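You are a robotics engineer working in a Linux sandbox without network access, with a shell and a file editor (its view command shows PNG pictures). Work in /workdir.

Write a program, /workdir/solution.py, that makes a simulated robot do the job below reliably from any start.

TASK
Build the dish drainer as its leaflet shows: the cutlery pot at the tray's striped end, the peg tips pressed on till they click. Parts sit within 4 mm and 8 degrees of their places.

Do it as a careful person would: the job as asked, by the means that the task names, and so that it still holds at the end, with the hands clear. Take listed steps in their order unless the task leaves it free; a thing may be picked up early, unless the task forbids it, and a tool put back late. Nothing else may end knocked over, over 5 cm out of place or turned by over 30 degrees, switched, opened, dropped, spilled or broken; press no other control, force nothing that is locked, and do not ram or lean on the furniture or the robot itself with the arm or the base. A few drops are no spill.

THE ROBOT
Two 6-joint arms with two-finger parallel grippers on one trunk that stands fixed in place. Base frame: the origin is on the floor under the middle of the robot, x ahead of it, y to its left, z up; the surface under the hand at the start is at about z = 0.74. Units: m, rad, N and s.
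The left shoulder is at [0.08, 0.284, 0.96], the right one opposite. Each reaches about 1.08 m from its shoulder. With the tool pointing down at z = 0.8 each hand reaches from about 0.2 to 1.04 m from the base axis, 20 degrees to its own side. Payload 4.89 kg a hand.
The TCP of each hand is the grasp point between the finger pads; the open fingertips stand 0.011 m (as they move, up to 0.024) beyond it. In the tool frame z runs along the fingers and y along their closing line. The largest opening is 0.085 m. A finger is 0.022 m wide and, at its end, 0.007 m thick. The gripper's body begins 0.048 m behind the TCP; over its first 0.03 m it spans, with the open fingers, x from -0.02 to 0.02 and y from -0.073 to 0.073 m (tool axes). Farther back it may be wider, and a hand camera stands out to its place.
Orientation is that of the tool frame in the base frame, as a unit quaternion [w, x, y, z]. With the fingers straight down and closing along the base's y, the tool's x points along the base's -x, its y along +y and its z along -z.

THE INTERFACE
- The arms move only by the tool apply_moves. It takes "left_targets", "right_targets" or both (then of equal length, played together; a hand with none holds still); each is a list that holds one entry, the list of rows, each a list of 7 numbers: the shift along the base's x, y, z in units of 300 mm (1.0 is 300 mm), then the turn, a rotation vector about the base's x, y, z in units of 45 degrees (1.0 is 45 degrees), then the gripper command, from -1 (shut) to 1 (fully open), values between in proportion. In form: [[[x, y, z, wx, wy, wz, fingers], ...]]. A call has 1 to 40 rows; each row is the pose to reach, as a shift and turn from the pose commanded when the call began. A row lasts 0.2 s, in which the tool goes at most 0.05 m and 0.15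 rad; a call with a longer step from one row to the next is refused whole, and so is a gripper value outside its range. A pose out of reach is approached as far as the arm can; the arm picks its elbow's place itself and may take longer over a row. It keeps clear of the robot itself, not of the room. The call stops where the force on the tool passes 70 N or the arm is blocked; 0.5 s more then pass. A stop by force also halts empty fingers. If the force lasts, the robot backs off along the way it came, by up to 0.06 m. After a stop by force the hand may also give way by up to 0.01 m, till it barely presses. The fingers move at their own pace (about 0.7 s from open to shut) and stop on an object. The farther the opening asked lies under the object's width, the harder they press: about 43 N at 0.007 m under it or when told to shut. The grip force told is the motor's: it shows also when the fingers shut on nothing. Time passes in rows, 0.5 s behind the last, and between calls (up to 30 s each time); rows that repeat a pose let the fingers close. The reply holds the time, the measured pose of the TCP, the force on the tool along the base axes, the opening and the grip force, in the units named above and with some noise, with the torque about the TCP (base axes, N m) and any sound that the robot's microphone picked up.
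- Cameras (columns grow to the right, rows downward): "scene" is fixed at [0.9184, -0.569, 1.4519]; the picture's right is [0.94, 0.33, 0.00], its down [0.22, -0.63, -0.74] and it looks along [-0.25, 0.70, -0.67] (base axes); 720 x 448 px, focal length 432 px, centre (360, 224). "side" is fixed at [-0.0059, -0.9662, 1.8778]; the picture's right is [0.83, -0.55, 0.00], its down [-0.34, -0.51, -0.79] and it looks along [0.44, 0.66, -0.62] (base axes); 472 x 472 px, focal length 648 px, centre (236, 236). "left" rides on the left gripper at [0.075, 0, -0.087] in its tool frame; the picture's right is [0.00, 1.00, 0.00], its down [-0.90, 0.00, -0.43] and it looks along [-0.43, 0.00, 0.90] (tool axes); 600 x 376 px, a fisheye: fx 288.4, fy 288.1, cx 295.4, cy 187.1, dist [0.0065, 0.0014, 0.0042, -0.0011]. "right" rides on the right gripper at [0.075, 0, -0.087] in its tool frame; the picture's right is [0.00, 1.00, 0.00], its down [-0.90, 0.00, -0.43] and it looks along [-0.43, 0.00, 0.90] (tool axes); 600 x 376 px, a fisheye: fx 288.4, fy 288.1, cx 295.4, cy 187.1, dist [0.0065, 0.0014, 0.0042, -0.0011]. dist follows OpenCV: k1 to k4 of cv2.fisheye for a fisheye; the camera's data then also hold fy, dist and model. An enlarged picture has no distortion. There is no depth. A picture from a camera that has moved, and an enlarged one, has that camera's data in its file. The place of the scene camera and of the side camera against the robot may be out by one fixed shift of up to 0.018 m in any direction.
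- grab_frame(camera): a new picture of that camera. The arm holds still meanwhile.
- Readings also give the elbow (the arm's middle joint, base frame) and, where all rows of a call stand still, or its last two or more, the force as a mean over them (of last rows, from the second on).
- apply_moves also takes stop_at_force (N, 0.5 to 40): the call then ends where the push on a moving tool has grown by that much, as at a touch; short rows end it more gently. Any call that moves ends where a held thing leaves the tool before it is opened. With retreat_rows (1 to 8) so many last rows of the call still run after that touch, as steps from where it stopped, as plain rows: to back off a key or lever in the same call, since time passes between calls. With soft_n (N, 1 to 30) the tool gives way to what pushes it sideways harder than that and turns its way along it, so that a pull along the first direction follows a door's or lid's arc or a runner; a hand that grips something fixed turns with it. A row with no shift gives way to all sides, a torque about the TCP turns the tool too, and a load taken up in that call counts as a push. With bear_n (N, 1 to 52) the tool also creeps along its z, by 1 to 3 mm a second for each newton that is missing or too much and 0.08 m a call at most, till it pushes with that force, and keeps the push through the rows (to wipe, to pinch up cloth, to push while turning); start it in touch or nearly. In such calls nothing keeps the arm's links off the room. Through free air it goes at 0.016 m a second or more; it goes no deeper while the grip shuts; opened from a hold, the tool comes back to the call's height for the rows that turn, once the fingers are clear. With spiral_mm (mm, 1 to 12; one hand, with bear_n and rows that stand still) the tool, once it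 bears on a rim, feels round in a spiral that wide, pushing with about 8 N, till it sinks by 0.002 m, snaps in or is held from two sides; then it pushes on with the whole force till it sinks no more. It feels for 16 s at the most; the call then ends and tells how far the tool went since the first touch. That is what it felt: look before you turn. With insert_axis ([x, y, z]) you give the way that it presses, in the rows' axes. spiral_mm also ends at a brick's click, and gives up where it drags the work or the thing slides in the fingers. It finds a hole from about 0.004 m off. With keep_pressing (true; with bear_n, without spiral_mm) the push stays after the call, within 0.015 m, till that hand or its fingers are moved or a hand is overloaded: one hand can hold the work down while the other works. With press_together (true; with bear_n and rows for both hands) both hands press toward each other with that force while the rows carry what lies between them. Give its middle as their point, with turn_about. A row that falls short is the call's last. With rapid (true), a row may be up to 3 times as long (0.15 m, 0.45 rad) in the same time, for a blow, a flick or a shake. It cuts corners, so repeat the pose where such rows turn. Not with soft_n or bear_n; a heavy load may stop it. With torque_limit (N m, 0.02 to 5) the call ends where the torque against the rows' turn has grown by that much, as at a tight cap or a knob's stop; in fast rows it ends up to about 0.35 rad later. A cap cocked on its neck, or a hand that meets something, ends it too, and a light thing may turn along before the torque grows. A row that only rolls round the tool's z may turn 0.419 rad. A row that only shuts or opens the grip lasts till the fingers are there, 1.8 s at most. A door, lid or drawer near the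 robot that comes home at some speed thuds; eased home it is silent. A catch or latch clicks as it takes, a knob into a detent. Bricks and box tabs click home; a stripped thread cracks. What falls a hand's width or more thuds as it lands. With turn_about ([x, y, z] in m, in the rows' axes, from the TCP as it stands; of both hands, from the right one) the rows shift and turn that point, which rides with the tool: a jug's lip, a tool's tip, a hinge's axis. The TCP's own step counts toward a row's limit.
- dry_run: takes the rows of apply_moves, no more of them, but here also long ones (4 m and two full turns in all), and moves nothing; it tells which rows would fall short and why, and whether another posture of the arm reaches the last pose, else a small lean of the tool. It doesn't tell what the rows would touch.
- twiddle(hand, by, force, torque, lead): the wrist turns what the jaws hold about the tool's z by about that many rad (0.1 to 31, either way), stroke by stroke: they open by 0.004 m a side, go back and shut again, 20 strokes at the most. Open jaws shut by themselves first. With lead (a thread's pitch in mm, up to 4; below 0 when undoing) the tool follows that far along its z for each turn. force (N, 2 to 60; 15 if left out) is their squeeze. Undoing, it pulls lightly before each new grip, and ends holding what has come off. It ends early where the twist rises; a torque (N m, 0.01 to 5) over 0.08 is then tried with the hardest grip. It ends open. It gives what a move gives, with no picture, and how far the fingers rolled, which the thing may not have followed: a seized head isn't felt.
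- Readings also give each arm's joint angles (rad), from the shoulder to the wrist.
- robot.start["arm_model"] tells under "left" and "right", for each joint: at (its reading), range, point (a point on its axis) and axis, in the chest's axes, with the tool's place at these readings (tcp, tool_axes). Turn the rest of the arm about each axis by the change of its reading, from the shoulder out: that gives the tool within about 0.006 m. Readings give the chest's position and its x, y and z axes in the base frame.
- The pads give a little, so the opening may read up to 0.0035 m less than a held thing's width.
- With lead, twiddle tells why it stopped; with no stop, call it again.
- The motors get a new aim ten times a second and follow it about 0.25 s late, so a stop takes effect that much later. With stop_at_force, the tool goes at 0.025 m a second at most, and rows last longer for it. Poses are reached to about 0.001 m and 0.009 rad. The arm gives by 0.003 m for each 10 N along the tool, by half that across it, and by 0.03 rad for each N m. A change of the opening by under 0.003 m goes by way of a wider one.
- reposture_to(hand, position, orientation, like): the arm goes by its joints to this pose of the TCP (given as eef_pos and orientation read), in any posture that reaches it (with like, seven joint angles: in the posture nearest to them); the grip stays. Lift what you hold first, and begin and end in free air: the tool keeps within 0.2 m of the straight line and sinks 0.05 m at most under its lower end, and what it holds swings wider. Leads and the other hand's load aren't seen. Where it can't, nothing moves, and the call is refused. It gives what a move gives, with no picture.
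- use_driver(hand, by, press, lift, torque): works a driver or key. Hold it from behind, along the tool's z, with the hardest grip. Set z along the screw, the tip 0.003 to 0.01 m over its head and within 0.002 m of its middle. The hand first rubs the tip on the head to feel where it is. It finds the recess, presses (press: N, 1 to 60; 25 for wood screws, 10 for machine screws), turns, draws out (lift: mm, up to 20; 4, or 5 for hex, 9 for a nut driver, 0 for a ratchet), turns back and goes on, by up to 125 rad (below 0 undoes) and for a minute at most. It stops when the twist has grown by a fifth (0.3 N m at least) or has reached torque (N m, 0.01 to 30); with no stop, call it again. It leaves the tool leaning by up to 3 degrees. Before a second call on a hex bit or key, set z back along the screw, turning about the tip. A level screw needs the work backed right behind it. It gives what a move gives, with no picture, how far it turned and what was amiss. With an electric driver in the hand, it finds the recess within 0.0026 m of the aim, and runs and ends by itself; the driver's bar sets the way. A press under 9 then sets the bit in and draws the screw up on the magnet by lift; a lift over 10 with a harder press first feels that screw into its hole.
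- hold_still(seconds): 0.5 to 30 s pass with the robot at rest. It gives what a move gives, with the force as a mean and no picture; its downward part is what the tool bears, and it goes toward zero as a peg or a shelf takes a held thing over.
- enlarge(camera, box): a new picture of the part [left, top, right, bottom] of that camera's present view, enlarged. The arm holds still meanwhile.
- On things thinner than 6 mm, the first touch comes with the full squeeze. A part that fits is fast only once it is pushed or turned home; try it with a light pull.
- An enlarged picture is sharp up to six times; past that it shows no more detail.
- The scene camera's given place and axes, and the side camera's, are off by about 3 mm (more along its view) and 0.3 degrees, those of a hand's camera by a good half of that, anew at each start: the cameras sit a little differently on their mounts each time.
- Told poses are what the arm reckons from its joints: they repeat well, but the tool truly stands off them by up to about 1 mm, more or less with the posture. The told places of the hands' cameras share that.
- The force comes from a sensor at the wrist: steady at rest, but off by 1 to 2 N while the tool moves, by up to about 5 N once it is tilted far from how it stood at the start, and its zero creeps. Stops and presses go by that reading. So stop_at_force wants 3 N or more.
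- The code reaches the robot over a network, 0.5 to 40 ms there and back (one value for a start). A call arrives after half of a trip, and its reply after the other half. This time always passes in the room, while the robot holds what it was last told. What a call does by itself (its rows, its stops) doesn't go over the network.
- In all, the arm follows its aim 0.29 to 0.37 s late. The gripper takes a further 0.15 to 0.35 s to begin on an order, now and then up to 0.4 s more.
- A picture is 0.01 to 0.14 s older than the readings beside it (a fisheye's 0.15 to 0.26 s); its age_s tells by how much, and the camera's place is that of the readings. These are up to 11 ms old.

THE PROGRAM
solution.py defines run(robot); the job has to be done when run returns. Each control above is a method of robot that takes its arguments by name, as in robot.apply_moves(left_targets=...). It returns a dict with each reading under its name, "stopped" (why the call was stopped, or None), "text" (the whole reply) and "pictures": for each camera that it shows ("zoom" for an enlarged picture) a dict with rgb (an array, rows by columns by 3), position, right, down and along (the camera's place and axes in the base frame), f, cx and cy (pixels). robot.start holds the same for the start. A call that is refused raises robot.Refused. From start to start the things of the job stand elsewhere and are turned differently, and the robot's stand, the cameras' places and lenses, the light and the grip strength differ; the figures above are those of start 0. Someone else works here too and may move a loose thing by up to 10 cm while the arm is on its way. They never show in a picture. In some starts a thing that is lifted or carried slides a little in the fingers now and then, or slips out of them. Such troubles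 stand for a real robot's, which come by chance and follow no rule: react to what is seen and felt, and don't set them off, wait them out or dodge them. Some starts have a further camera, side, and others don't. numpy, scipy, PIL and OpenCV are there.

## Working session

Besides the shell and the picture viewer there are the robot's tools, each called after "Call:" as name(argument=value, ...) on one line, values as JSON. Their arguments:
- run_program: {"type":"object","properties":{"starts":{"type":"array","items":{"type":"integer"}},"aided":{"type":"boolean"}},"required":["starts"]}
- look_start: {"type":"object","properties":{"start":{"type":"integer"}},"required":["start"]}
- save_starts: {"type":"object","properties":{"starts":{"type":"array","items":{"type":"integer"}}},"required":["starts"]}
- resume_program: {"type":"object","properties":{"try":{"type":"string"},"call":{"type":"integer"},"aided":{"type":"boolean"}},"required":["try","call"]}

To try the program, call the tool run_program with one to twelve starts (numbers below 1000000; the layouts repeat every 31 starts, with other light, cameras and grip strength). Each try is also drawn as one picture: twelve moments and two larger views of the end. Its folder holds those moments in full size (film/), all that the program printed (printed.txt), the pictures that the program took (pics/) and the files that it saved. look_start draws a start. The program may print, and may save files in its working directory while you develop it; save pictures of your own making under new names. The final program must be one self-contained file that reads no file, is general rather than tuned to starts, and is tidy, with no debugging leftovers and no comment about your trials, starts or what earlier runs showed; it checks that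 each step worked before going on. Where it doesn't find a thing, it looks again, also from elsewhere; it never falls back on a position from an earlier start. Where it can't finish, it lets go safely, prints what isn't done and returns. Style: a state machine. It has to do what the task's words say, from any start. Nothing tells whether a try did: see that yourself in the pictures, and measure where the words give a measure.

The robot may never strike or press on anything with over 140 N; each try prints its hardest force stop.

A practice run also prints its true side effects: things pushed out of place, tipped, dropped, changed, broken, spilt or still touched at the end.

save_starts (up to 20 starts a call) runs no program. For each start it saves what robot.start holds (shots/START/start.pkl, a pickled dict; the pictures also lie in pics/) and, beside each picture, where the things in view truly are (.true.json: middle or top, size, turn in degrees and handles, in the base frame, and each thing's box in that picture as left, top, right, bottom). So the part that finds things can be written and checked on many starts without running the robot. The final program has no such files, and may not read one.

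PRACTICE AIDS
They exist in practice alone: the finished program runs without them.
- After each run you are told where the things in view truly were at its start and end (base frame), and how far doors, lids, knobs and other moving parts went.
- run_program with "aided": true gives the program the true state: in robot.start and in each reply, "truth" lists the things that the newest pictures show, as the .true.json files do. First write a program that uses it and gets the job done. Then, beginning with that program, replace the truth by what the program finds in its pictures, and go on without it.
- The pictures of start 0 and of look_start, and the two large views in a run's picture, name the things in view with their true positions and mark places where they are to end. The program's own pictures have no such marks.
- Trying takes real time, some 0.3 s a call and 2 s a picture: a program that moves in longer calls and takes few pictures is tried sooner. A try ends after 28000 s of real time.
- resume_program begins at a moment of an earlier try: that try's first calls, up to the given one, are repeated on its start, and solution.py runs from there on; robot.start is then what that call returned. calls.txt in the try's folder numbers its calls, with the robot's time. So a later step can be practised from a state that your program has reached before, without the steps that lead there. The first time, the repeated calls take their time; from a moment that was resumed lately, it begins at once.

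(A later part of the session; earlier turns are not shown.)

```bash
cd /workdir; cat src/40_arms.py src/50_room.py
```

```text
# ------------------------------------------------------------------------------------ the arms

SHOULDER = np.array([0.06, 0.42, 0.96])
UPPER_ARM, FOREARM, WRIST_OFFSET, WRIST_LINK, TOOL_LENGTH = 0.425, 0.392, 0.134, 0.1, 0.242
FULL_STRETCH, ARM_RADIUS, WIDE_OPEN = 0.805, 0.075, 0.085


class Setback(Exception):
    """A step has not worked out."""


class Posture:
    """How an arm stands for a tool frame, or for each of a stack; the right mirrors the left."""

    def __init__(self, side, tools, spare):
        mirror = np.array([1, side, 1])
        place, x, z = (tools[..., :3, i] * mirror for i in (3, 0, 2))
        wrist = place - TOOL_LENGTH * z - SHOULDER
        offset = WRIST_OFFSET / np.maximum(norm(wrist[..., :2], axis=-1), WRIST_OFFSET)
        pan = np.arctan2(wrist[..., 1], wrist[..., 0]) + np.arcsin(offset)
        outward = np.stack([np.cos(pan), np.sin(pan), 0 * pan], -1)
        sideways = np.cross(Z, outward)
        link = unit(np.cross(z, sideways))
        end = wrist - WRIST_LINK * link + WRIST_OFFSET * sideways
        self.stretch = norm(end, axis=-1)
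        bend = np.arccos(np.clip((self.stretch ** 2 - UPPER_ARM ** 2 - FOREARM ** 2) / (2 * UPPER_ARM * FOREARM), -1, 1))
        lean = (np.arctan2(dot(end, outward), end[..., 2])
                - np.arctan2(FOREARM * np.sin(bend), UPPER_ARM + FOREARM * np.cos(bend)))
        pitch = lean + bend + np.arctan2(link[..., 2], dot(link, outward))
        elbow = UPPER_ARM * (np.sin(lean)[..., None] * outward + np.cos(lean)[..., None] * Z)
        self.roll = np.arctan2(dot(np.cross(link, x), z), -dot(link, x))
        self.outward = outward * mirror
        self.leftmost = (side * (np.stack([elbow, end, wrist])[..., 1] + SHOULDER[1])).max(0) + ARM_RADIUS
        self.possible = ((self.stretch < FULL_STRETCH + 0.008 * (1 - spare)) & (self.stretch > 0.2)
                         & (abs(self.roll) < 3.0 - 0.1 * spare) & (abs(dot(z, sideways)) < 0.93 - 0.05 * spare)
                         & (abs(pitch - 2.2) < 1.5 - 0.1 * spare) & (z[..., 2] < -0.35 - 0.1 * spare))


def downward(place, pitch=0.0):
    """A tool frame with the fingers down, or pitched ahead, and the camera on the robot's side."""
    return pose(place, np.multiply.outer(np.pi - pitch, Y))


def in_steps(frames, step):
    """The way from the first frame through the others, in steps of limited shift and turn."""
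    way = []
    for start, end in zip(frames, frames[1:]):
        shift, turn = end[:3, 3] - start[:3, 3], turn_between(start, end)
        n = int(max(norm(shift), 0.32 * norm(turn)) / step) + 1
        way += [shifted(turned(start, turn * k / n, start[:3, 3]), shift * k / n) for k in range(1, n + 1)]
    return np.array(way)


class Hand:
    """An arm with its gripper and camera, and the part that it holds."""

    def __init__(self, robot, name, side):
        self.robot, self.name, self.side = robot, name, side
        self.opening = WIDE_OPEN
        self.load = self.hold = self.held_width = None
        self.clicked = False
        self.note(robot.start)
        self.lens = robot.grab_frame(camera=name)["pictures"][name]
        self.mount = inv(self.tool) @ camera_frame(self.lens)

    def note(self, reply):
        w, x, y, z = reply[self.name + "_orientation"]
        self.tool = pose(reply[self.name + "_eef_pos"], Rotation.from_quat([x, y, z, w]).as_rotvec())
        self.width, self.stopped = reply[self.name + "_grip_width"], reply.get("stopped")
        self.clicked |= bool(re.search("heard.*(snap|click)", reply.get("text", "")))
        if self.load:
            self.load.frame = self.tool @ self.hold

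    @property
    def shape(self):
        return hand_shape(round(max(self.width, self.opening), 3))

    @property
    def bodies(self):
        """The gripper and its load, in the tool frame."""
        return [Body(self.shape, np.eye(4))] + ([Body(self.load.shape, self.hold)] if self.load else [])

    @property
    def corners(self):
        return np.vstack([apply(body.frame, body.shape.corners) for body in self.bodies])

    @property
    def dropped(self):
        return self.load is not None and self.width < 0.55 * self.held_width

    def posture(self, tools, spare=1):
        return Posture(self.side, tools, spare)

    def play(self, tools, **options):
        """Go through the tool frames, a row for each. Tell whether the last one was reached."""
        for first in range(0, len(tools), 22):
            rows = [np.r_[(tool - self.tool)[:3, 3] / 0.3, turn_between(self.tool, tool) / (45 * DEG),
                          2 * self.opening / WIDE_OPEN - 1].tolist() for tool in tools[first:first + 22]]
            self.note(self.robot.apply_moves(**{self.name + "_targets": [rows]}, **options))
            if self.dropped:
                raise Setback("the %s has slipped out of the fingers" % self.load.shape.name)
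            if self.stopped:
                return False
        return True

    def follow(self, *tools, step=0.044):
        if not self.play([*in_steps([self.tool, *tools], step), *[tools[-1]] * 3]):
            raise Setback("the %s arm was stopped: %s" % (self.name, self.stopped))

    def feel_to(self, tool, force, step=4 * MM):
        """Go slowly to a tool frame. Tell whether nothing pushed back with this force on the way."""
        return self.play(in_steps([self.tool, tool], step), stop_at_force=force)

    def press_down(self, force):
        self.play([self.tool] * 4, bear_n=force, insert_axis=[0, 0, -1])

    def height_over(self, tool):
        return self.tool[2, 3] - tool[2, 3]

    def open_to(self, opening):
        self.opening, self.load = min(opening, WIDE_OPEN), None
        self.play([self.tool] * 4)

    def carries(self, part):
        """From now on the part, where it is, goes with the hand."""
        self.load, self.hold, self.held_width = part, inv(self.tool) @ part.frame, self.width

    def let_go(self, room=FINGER_ROOM):
        """Open the fingers by so many mm, if they are shut, and draw them back."""
        self.open_to(self.opening or self.width + room * MM)
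        self.play(in_steps([self.tool, *[self.tool @ pose(-STANDOFF * Z)] * 4], 0.02))

    def sweep(self, goal):
        """Tool frames from here to the goal, in which the wrist rolls the way its range allows."""
        start = self.tool
        tilt = unit(np.cross(start[:3, 2], goal[:3, 2])) * angle(start[:3, 2], goal[:3, 2])
        shift, (first, last) = (goal - start)[:3, 3], self.posture(np.array([start, goal])).roll
        turn = max(abs(last - first), norm(turn_between(start, goal)))
        share = np.linspace(0, 1, int(max(norm(shift) / 0.036, turn / 0.11)) + 2)
        frames = pose(start[:3, 3] + np.outer(share, shift), np.outer(share, tilt)) @ shifted(start, -start[:3, 3])
        excess = self.posture(frames).roll - (first + share * (last - first))
        return frames @ pose(turn=np.outer(self.side * excess, Z))

    def pixels(self, tool, points):
        return np.column_stack(project(self.lens, apply(inv(tool @ self.mount), points)))

    def sees(self, tool, points):
        """Which of the points the camera would see from a tool frame, past the fingers and the load."""
        pixels, size = self.pixels(tool, points), np.array(self.lens["rgb"].shape[1::-1])
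        local, eye = apply(inv(tool), points), self.mount[:3, 3]
        seen = (abs(pixels - size / 2) < size / 2 - 12).all(1)
        seen &= ~behind_boxes(local, eye, self.shape.boxes[:FINGER_BOXES], 1 * MM)
        if self.load:
            seen &= ~Body(self.load.shape, self.hold).hides(local, eye, 0)
        return seen

    def picture(self, points=None):
        """The whole picture, or the part of it round the points, enlarged."""
        if points is None:
            return self.robot.grab_frame(camera=self.name)["pictures"][self.name]
        size = np.array(self.lens["rgb"].shape[1::-1])
        pixels = np.clip(self.pixels(self.tool, points), 0, size)
        side = int(np.clip(np.ptp(pixels, axis=0).max() + 40, 110, size[1]))
        corner = np.clip((pixels.min(0) + pixels.max(0) - side) / 2, 0, size - side).astype(int)
        return self.robot.enlarge(camera=self.name, box=np.r_[corner, corner + side].tolist())["pictures"]["zoom"]

    def view(self, points=None):
        fingers = [apply(self.tool, box_points(box, 12 * MM)) for box in self.shape.boxes[:FINGER_BOXES]]
        return View(self.picture(points), self.tool @ self.mount, fingers)

    def calibrate(self):
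        """Learn from the finger pads in its picture how the camera truly sits on the hand."""
        corrections, eye = [], pose(self.mount[:3, 3])
        for opening in (0.04, 0.06, WIDE_OPEN):
            self.open_to(opening)
            pads = Body(pads_shape((opening + self.width) / 2), np.eye(4))
            views = [View(self.picture(apply(self.tool, pads.skin)), self.mount)]
            starts = pose([(x, y, 0) for x in span(3 * MM, 1.5 * MM) for y in span(3 * MM, 1.5 * MM)])
            found = best_fit(views, [pads], starts, looseness((5, 5, 5), (0.2, 0.2, 0.2)), axes=eye,
                             reaches=(2 * MM, 1 * MM, 0.7 * MM))
            if found.share > 0.65:
                corrections.append(np.r_[found.motion[:3, 3], turn_between(np.eye(4), found.motion)])
        if corrections:
            self.mount = inv(pose(*np.mean(corrections, 0).reshape(2, 3))) @ self.mount
        return bool(corrections)
# ------------------------------------------------------------------------- the room and the plans

Plan = namedtuple("Plan", "cost hand part grip pick hold goal")
STANDOFF, PINCH, EASY_REACH = 50 * MM, 8 * MM, 0.84
SKEWS = (0, -15, 15, -25, 25, -32, 32)
PITCHES = (0, -10, 10, -20, 20, -30, 30, -38, 38, -45, 45, -52, 52)


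def gap(shape, frame, cloud, enough=0.03):
    """How far a shape in this frame stays from a cloud of points, up to a distance that is enough."""
    local = apply(inv(frame), cloud)
    local = local[(abs(local - shape.centre) < shape.size / 2 + enough).all(1)]
    return min(enough, box_distance(local, shape.boxes).min()) if len(local) else enough


def closing_lines(part, grip):
    """The directions, all about level, along which the fingers can shut on a grip of a part."""
    if grip.axis is None:
        spine = part.frame[:3, 2]
        level = unit(np.cross(spine, Z if abs(spine[2]) < 0.98 else X))
        lines = Rotation.from_rotvec(np.outer(np.arange(24) * 15 * DEG, spine)).apply(level)
        return lines[abs(lines[:, 2]) < 0.2]
    line = rotate(part.frame, grip.axis)
    return [line, -line] if abs(line[2]) < 0.72 else []


def repeats(part, tools):
    """How often a part has been tried from about each of these tool frames."""
    return sum(norm((tools - tried) * (1, 1, 1, 30), axis=(-2, -1)) < 0.45 for tried in part.tried_picks)


def crowding(room):
    """The cost of having only so much room round the hand."""
    return np.inf if room < 1.2 * MM else 4 * ramp(room, 9 * MM, 2 * MM) ** 2 + 5 * ramp(room, 2 * MM, 1.2 * MM)


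class Room:
    """The table, the wall at its left end and the things on it."""

    def __init__(self):
        self.level, self.wall, self.front = 0.74, 0.52, None
        self.bodies, self.lost = [], []

    def group(self, body):
        return [body] + [rider for rider in self.bodies + self.lost if rider.base is body]

    def move(self, body, motion):
        for member in self.group(body):
            member.frame = motion @ member.frame

    def lower_to_table(self, body):
        self.move(body, pose((self.level - body.skin[:, 2].min()) * Z))

    def lose(self, body):
        body.base = None
        for member in self.group(body):
            self.bodies.remove(member)
            self.lost.append(member)

    def regain(self, body, frame):
        self.move(body, frame @ inv(body.frame))
        for member in self.group(body):
            self.lost.remove(member)
            self.bodies.append(member)

    def taken(self, body):
        """Whether a body would reach into one of the known ones."""
        return any(min(other.distance(body.skin).min(), body.distance(other.skin).min()) < -5 * MM
                   for other in self.bodies if other.shape is not LEAFLET)

    def places(self, near=None):
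        """Points all over the table, or only those near a point."""
        places = grid(np.array([self.front + 0.42, self.wall - 0.62, self.level]), 0.42, 0.62, 4 * MM)
        return places if near is None else places[norm((places - near)[:, :2], axis=1) < 0.25]

    def all(self, shape):
        return [body for body in self.bodies if body.shape is shape]

    def cloud(self, *ignored):
        return np.vstack([np.zeros((0, 3)), *(body.skin for body in self.bodies + self.lost if body not in ignored)])

    def relief(self, *ignored):
        """A function that tells the height of the table, or of what stands on it, under points."""
        def cells(points):
            return np.clip(points[..., :2] / MM + (0.5, 800.5), 0, 1599).astype(np.int32)
        heights = np.full((1600, 1600), self.level, np.float32)
        boxes = [box for body in self.bodies if body not in ignored
                 for box in apply(body.frame, body.shape.corners).reshape(-1, 8, 3)]
        for box in sorted(boxes, key=lambda box: box[:, 2].max()):
            cv2.fillConvexPoly(heights, cv2.convexHull(cells(box)), box[:, 2].max())
        return lambda points: heights.T[tuple(np.moveaxis(cells(points), -1, 0))]

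    def leeway(self, body):
        """How far a body may be off from where it was seen."""
        if body.base:
            return IN_SOCKET if body.base.shape is BLOCK else IN_HOLE if body.shape.slender else IN_SEAT
        return ON_TABLE if body.frame[2, 2] > 0.9995 and body.frame[2, 3] < self.level + 2.5 * MM else TUMBLED

    def hand_gap(self, shape, tool, cloud):
        """The room that a hand has at a tool frame and on its way there along the fingers."""
        wall = self.wall - apply(tool, shape.skin)[:, 1].max()
        return min(wall, *(gap(shape, tool @ pose(-back * Z), cloud, 0.01) for back in (0, 0.02, STANDOFF)))

    def reachable(self, hand, shape, tools, lift):
        """Whether a hand gets to each of the tool frames, back from it and up from it."""
        fine = apply(tools, shape.corners)[..., 2].min(1) > self.level + 1 * MM
        for nearby in (tools, tools @ pose(-STANDOFF * Z), shifted(tools, lift * Z)):
            posture = hand.posture(nearby)
            fine &= posture.possible & (posture.leftmost < self.wall)
        return fine

    def picks(self, part, grip, rough, relief):
        """Tool frames for a grip of a part, how each then holds it, and their costs.

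        Rough ones also meet the part askew or off its middle; it squares itself as the fingers shut.
        """
        skews, pitches = np.array(list(itertools.product(SKEWS if rough else [0], PITCHES))).T * DEG
        leans = pose(turn=np.outer(pitches, Y)) @ pose((PINCH - fingertip(grip.width)) * Z)
        tools = centred = squared = np.zeros((0, 4, 4))
        costs = np.zeros(0)
        for line, play in itertools.product(closing_lines(part, grip), (0, 0.5, 1, 1) if rough else [0]):
            down = unit(line * line[2] - Z)
            upright = axes_pose(apply(part.frame, grip.centre), np.cross(line, down), line, down)
            aside, twist = DICE.uniform(-play, play, (2, len(leans)))
            askew = upright @ pose(turn=np.outer(skews, X) + np.outer(twist, 12 * DEG * Z)) @ leans
            tools = np.concatenate([tools, askew @ pose(np.outer(aside, 5 * MM * Y))])
            centred, squared = np.concatenate([centred, askew]), np.concatenate([squared, upright @ leans])
            costs = np.r_[costs, grip.cost + 20 * abs(skews) + 6 * abs(pitches) + 2 * play]
        fingertips = np.vstack([hand_shape(width).corners for width in (grip.width, grip.opening)])
        fingertips = apply(tools, fingertips[fingertips[:, 2] > 0])
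        rise = np.maximum(0, (relief(fingertips) - fingertips[..., 2]).max(1) + 1.5 * MM)
        costs[rise > 13 * MM] = np.inf
        rise = pose(np.outer(rise, Z)) if len(rise) else np.eye(4)
        pad = np.array([(x, grip.width / 2 - 1.5 * MM, fingertip(grip.width) - back)
                        for x in span(8.5 * MM, 8.5 * MM) for back in (0.5 * MM, PINCH)])
        for side in (-1, 1):
            touches = apply(inv(part.frame) @ rise @ centred, pad * (1, side, 1)) - part.shape.centre
            short = (abs(touches) - part.shape.size / 2).max(2).min(1)
            costs += np.maximum(0, short) / min(0.02 * part.shape.size.min(), 0.5 * MM)
        return rise @ tools, inv(rise @ squared) @ part.frame, costs

    def plan(self, hands, part, goals, rough=False, lift=0.03, limit=25):
        """The cheapest way for one of the hands to take a part to one of the goal frames, if any."""
        around_pick, around_goal, relief = self.cloud(part), self.cloud(*self.group(part)), self.relief(part)
        bulk = part.shape.skin * (Z if part.shape.round else 1)
        goals, likes = (np.array(column) for column in zip(*itertools.product(goals, part.shape.symmetries)))
        ends, best = goals @ inv(likes), None
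        for (rank, hand), grip in itertools.product(enumerate(hands), part.shape.grips):
            if 3 * rank + grip.cost > limit:
                continue
            shape, shutting = hand_shape(grip.opening), hand_shape(grip.width + 3 * MM)
            picks, holds, costs = self.picks(part, grip, rough, relief)
            costs += 3 * rank + 2.5 * repeats(part, picks) + 0.15 * abs(hand.posture(picks).roll)
            costs[~self.reachable(hand, shape, picks, 0.03)] = np.inf
            for i in np.argsort(costs):
                if costs[i] > limit:
                    break
                cost = costs[i] + crowding(self.hand_gap(shape, picks[i], around_pick))
                if cost > limit or min(gap(shape, picks[i], part.skin), gap(shutting, inv(holds[i]), bulk)) < 0.5 * MM:
                    continue
                places = ends @ inv(holds[i])
                totals = cost + 0.15 * abs(hand.posture(places).roll) + 3 * angle(places[:, :3, 2], -Z)
                totals[~self.reachable(hand, shutting, places, lift)] = np.inf
                for k in np.argsort(totals):
                    if totals[k] > limit:
                        break
                    total = totals[k] + crowding(self.hand_gap(shape, places[k], around_goal))
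                    if total < limit:
                        best = Plan(total, hand, part, grip, picks[i], holds[i] @ likes[k], goals[k])
                        limit = total - 0.1
        return best

    def on_free_spot(self, part, hand, rests):
        """The frames in which a part is just over a free spot, in one of these ways and at any heading."""
        turns = pose(self.free_spot(part, hand) + 4 * MM * Z, np.outer(np.arange(12) * 30 * DEG, Z))
        return np.concatenate([turns @ part.shape.set_down(rest) for rest in rests])

    def relay(self, hands, part, seat):
        """A plan to lay a part down so that it can go to its seat from there."""
        now, handy = part.frame, []
        for part.frame in self.on_free_spot(part, hands[0], part.shape.safe_rests[:1]):
            if self.plan(hands, part, seat.goals, lift=seat.entry + 0.03, limit=11 if part.shape.slender else 4):
                handy.append(part.frame)
        part.frame = now
        return self.plan(hands, part, handy, rough=True) if handy else None

    def turn_over(self, hands, part):
        """A plan to lay a part down in the open, as nearly upright as it can be in one go."""
        for rest in sorted(part.shape.safe_rests + part.shape.brinks, key=lambda rest: -rest[2, 2]):
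            goals = [goal for goal in self.on_free_spot(part, hands[0], [rest]) if gap(part.shape, goal, part.skin) > 0
                     or all(norm(turn_between(part.frame @ like, goal)) > 50 * DEG for like in part.shape.symmetries)]
            plan = goals and self.plan(hands, part, goals, rough=True)
            if plan:
                return plan
        return None

    def drag(self, hand, part):
        """A plan to slide a flat part that is hemmed in into the open, under the shut fingers."""
        cloud, relief, shape = self.cloud(part), self.relief(part), hand_shape(0)
        now = gap(part.shape, part.frame, cloud)
        if part.shape is not DIVIDER or part.skin[:, 2].max() > self.level + 0.03 or now > 0.015:
            return None
        shifts = grid(np.zeros(3), 0.14, 0.14, 0.01)
        gains = [gap(part.shape, shifted(part.frame, shift), cloud) - now - 0.1 * norm(shift) for shift in shifts]
        top = part.centre + part.shape.size.min() / 2 * Z
        touches = [pose(top, heading * Z) @ downward(0 * Z, pitch * DEG) @ pose(-fingertip(0) * Z)
                   for pitch in (0, 15, -15, 30, -30) for heading in sorted(span(np.pi, 15 * DEG), key=abs)]
        touches = [tool for tool in touches if not repeats(part, tool) and self.hand_gap(shape, tool, cloud) > 4 * MM]
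        for i in np.argsort(gains)[::-1]:
            way = pose(np.outer(np.linspace(0, 1, 12), shifts[i]))
            points = apply(way, part.skin)
            buried = np.maximum(0, relief(points) - points[..., 2] - 2 * MM).sum(1)
            if gains[i] > 3 * MM and buried.max() < buried[0] + 5 * MM:
                for tool in touches:
                    if (self.reachable(hand, shape, way @ tool, 0.03).all()
                            and all(self.hand_gap(shape, step, cloud) > 4 * MM for step in way @ tool)):
                        return Plan(0, hand, part, Grip(None, None, 0, 0, 0), tool, None, way[-1] @ part.frame)
        return None

    def can_place(self, hand, goal, lift):
        """Whether a hand can bring its load, as it holds it, to a goal frame."""
        shape, tool = hand_shape(round(min(hand.width + FINGER_ROOM * MM, WIDE_OPEN), 3)), goal @ inv(hand.hold)
        posture = hand.posture(shifted(tool, np.outer([0, lift], Z)), spare=0)
        return posture.possible.all() and self.hand_gap(shape, tool, self.cloud(hand.load)) > -2 * MM

    def unloading(self, hand):
        """A frame on a free spot in which a hand can put down its load as it holds it."""
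        part = hand.load
        goals = self.on_free_spot(part, hand, part.shape.safe_rests)
        goals = goals[self.reachable(hand, hand.shape, goals @ inv(hand.hold), 0.03)]
        as_it_hangs = self.on_free_spot(part, hand, [part.frame])[0]
        return min(goals, key=lambda goal: norm(turn_between(part.frame, goal)), default=as_it_hangs)

    def clearance(self, hand):
        """A function that tells how much room a hand and its load have at a tool frame."""
        cloud, moving, corners = self.cloud(hand.load), hand.bodies, hand.corners
        return lambda tool: min(apply(tool, corners)[:, 2].min() - self.level,
                                *(gap(body.shape, tool @ body.frame, cloud) for body in moving))

    def route(self, hand, goal):
        """The lowest free way for a hand and its load: up, across and down to the goal."""
        start, sweep, room_at, corners = hand.tool, hand.sweep(goal), self.clearance(hand), hand.corners

        def drawn_in(tools):
            tools = tools.copy()
            from_ends = np.minimum(*(norm(tools[:, :3, 3] - end[:3, 3], axis=1) for end in (start, goal)))
            for _ in range(3):
                posture = hand.posture(tools)
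                leftmost = np.maximum(posture.leftmost, apply(tools, corners)[..., 1].max(1))
                tools[:, 1, 3] -= np.maximum(0, leftmost + 0.02 - self.wall) * ramp(from_ends, 0.01, 0.12)
                tools[:, :3, 3] -= posture.outward * np.maximum(0, posture.stretch - FULL_STRETCH)[:, None]
            return tools

        at_start, at_goal = (min(room_at(end), 5 * MM) - 2 * MM for end in (start, goal))
        for level in sweep[:, 2, 3].min() + np.arange(0, 0.4, 0.015):
            across = sweep.copy()
            across[:, 2, 3] = np.maximum(across[:, 2, 3], level)
            up, across, down = (drawn_in(leg) for leg in (in_steps([start, across[0]], 0.03), across,
                                                          in_steps([across[-1], across[-1], goal], 0.03)))
            if (all(room_at(tool) > 0.02 for tool in in_steps([across[0], *across], 0.022))
                    and all(room_at(tool) > at_start for tool in up) and all(room_at(tool) > at_goal for tool in down)):
                return [*up, *across, *down]
        raise Setback("the %s hand has no free way" % hand.name)

    def viewpoint(self, hand, tool, points):
        """The free tool frame near this one, and not under it, that shows most of the points."""
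        offsets = np.array(list(itertools.product(span(0.08, 0.02), span(0.08, 0.02), np.arange(0, 0.13, 0.015))))
        tools, room_at = shifted(tool, offsets), self.clearance(hand)
        posture = hand.posture(tools)
        merit = np.array([hand.sees(frame, points).mean() for frame in tools]) - norm(offsets * (2, 2, 1), axis=1)
        if hand.load and hand.load.shape.round:
            foot = apply(hand.hold, 6 * MM * np.array([X, Y, -X, -Y]))
            behind = foot + unit(foot - hand.mount[:3, 3])
            for body in self.bodies:
                if body.base and body.shape.colour == hand.load.shape.colour:
                    merit -= [0.2 * body.hides(apply(frame, behind), apply(frame, hand.mount[:3, 3]), 2 * MM).mean()
                              for frame in tools]
        for i in np.argsort(-merit):
            if posture.possible[i] and posture.leftmost[i] < self.wall and room_at(tools[i]) > 8 * MM:
                return tools[i]
        return tool

    def lookout(self, hand, point, offset):
        """The free tool frame that faces a point from as near to this offset from it as can be."""
        wanted = np.r_[point[:2], self.level] + offset
        places = grid(wanted, 0.42, 0.42, 0.03)
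        places = places[np.argsort(norm(places - wanted, axis=1))]
        tools = downward(places, np.clip(np.arctan2(point[0] - places[:, 0], offset[2]) - 0.2, 0, 0.7))
        posture, room_at = hand.posture(tools), self.clearance(hand)
        for tool in tools[posture.possible & (posture.leftmost < self.wall - 0.02)]:
            if room_at(tool) > 0.025:
                return tool
        raise Setback("the %s hand finds no place to look from" % hand.name)

    def free_spot(self, part, hand):
        """A place on the table, handy for a hand, where a part can lie turned any way."""
        cloud, radius = self.cloud(part)[::3, :2], norm(part.shape.size) / 2
        spots = np.array([(x, y, self.level) for x in np.arange(self.front + 0.08, 0.9, 0.02)
                          for y in np.arange(-0.26, self.wall - 0.19, 0.02)])
        space = np.array([norm(cloud - spot[:2], axis=1).min() for spot in spots]) - radius
        far = np.maximum(0, norm((spots - SHOULDER * (1, hand.side, 1))[:, :2], axis=1) - 0.75)
        return spots[np.argmin(far + 0.1 * norm(spots - part.centre, axis=1) - 3 * np.minimum(space, 0.04))]

    def tray_shift(self, assembly, places):
        """The free shift of the tray that best brings each hand's places within its easy reach."""
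        tray, cloud = assembly[0], self.cloud(*assembly)
        shifts = np.array([(x, y, 0) for x in np.arange(-0.36, 0.041, 0.02) for y in span(0.2, 0.01)])
        costs = 0.15 * norm(shifts, axis=1) + 0.015 * (norm(shifts, axis=1) > MM)
        for hand in {hand for hand, _ in places}:
            points = np.array([place for worker, place in places if worker is hand])
            reach = norm((points + shifts[:, None] - SHOULDER * (1, hand.side, 1))[..., :2], axis=2)
            costs += np.maximum(0, reach.max(1) - EASY_REACH)
        corners, now = apply(tray.frame, TRAY.corners), gap(TRAY, tray.frame, cloud) - 1 * MM
        for shift in shifts[np.argsort(costs)]:
            if norm(shift) < MM:
                break
            way = in_steps([tray.frame, shifted(tray.frame, shift)], 0.015)
            if (corners[:, 0].min() + shift[0] > self.front + 0.01 and gap(TRAY, way[-1], cloud) > min(now, 0.028)
                    and all(gap(TRAY, frame, cloud) > min(now, 0.015) for frame in way)):
                return shift
        return None
```

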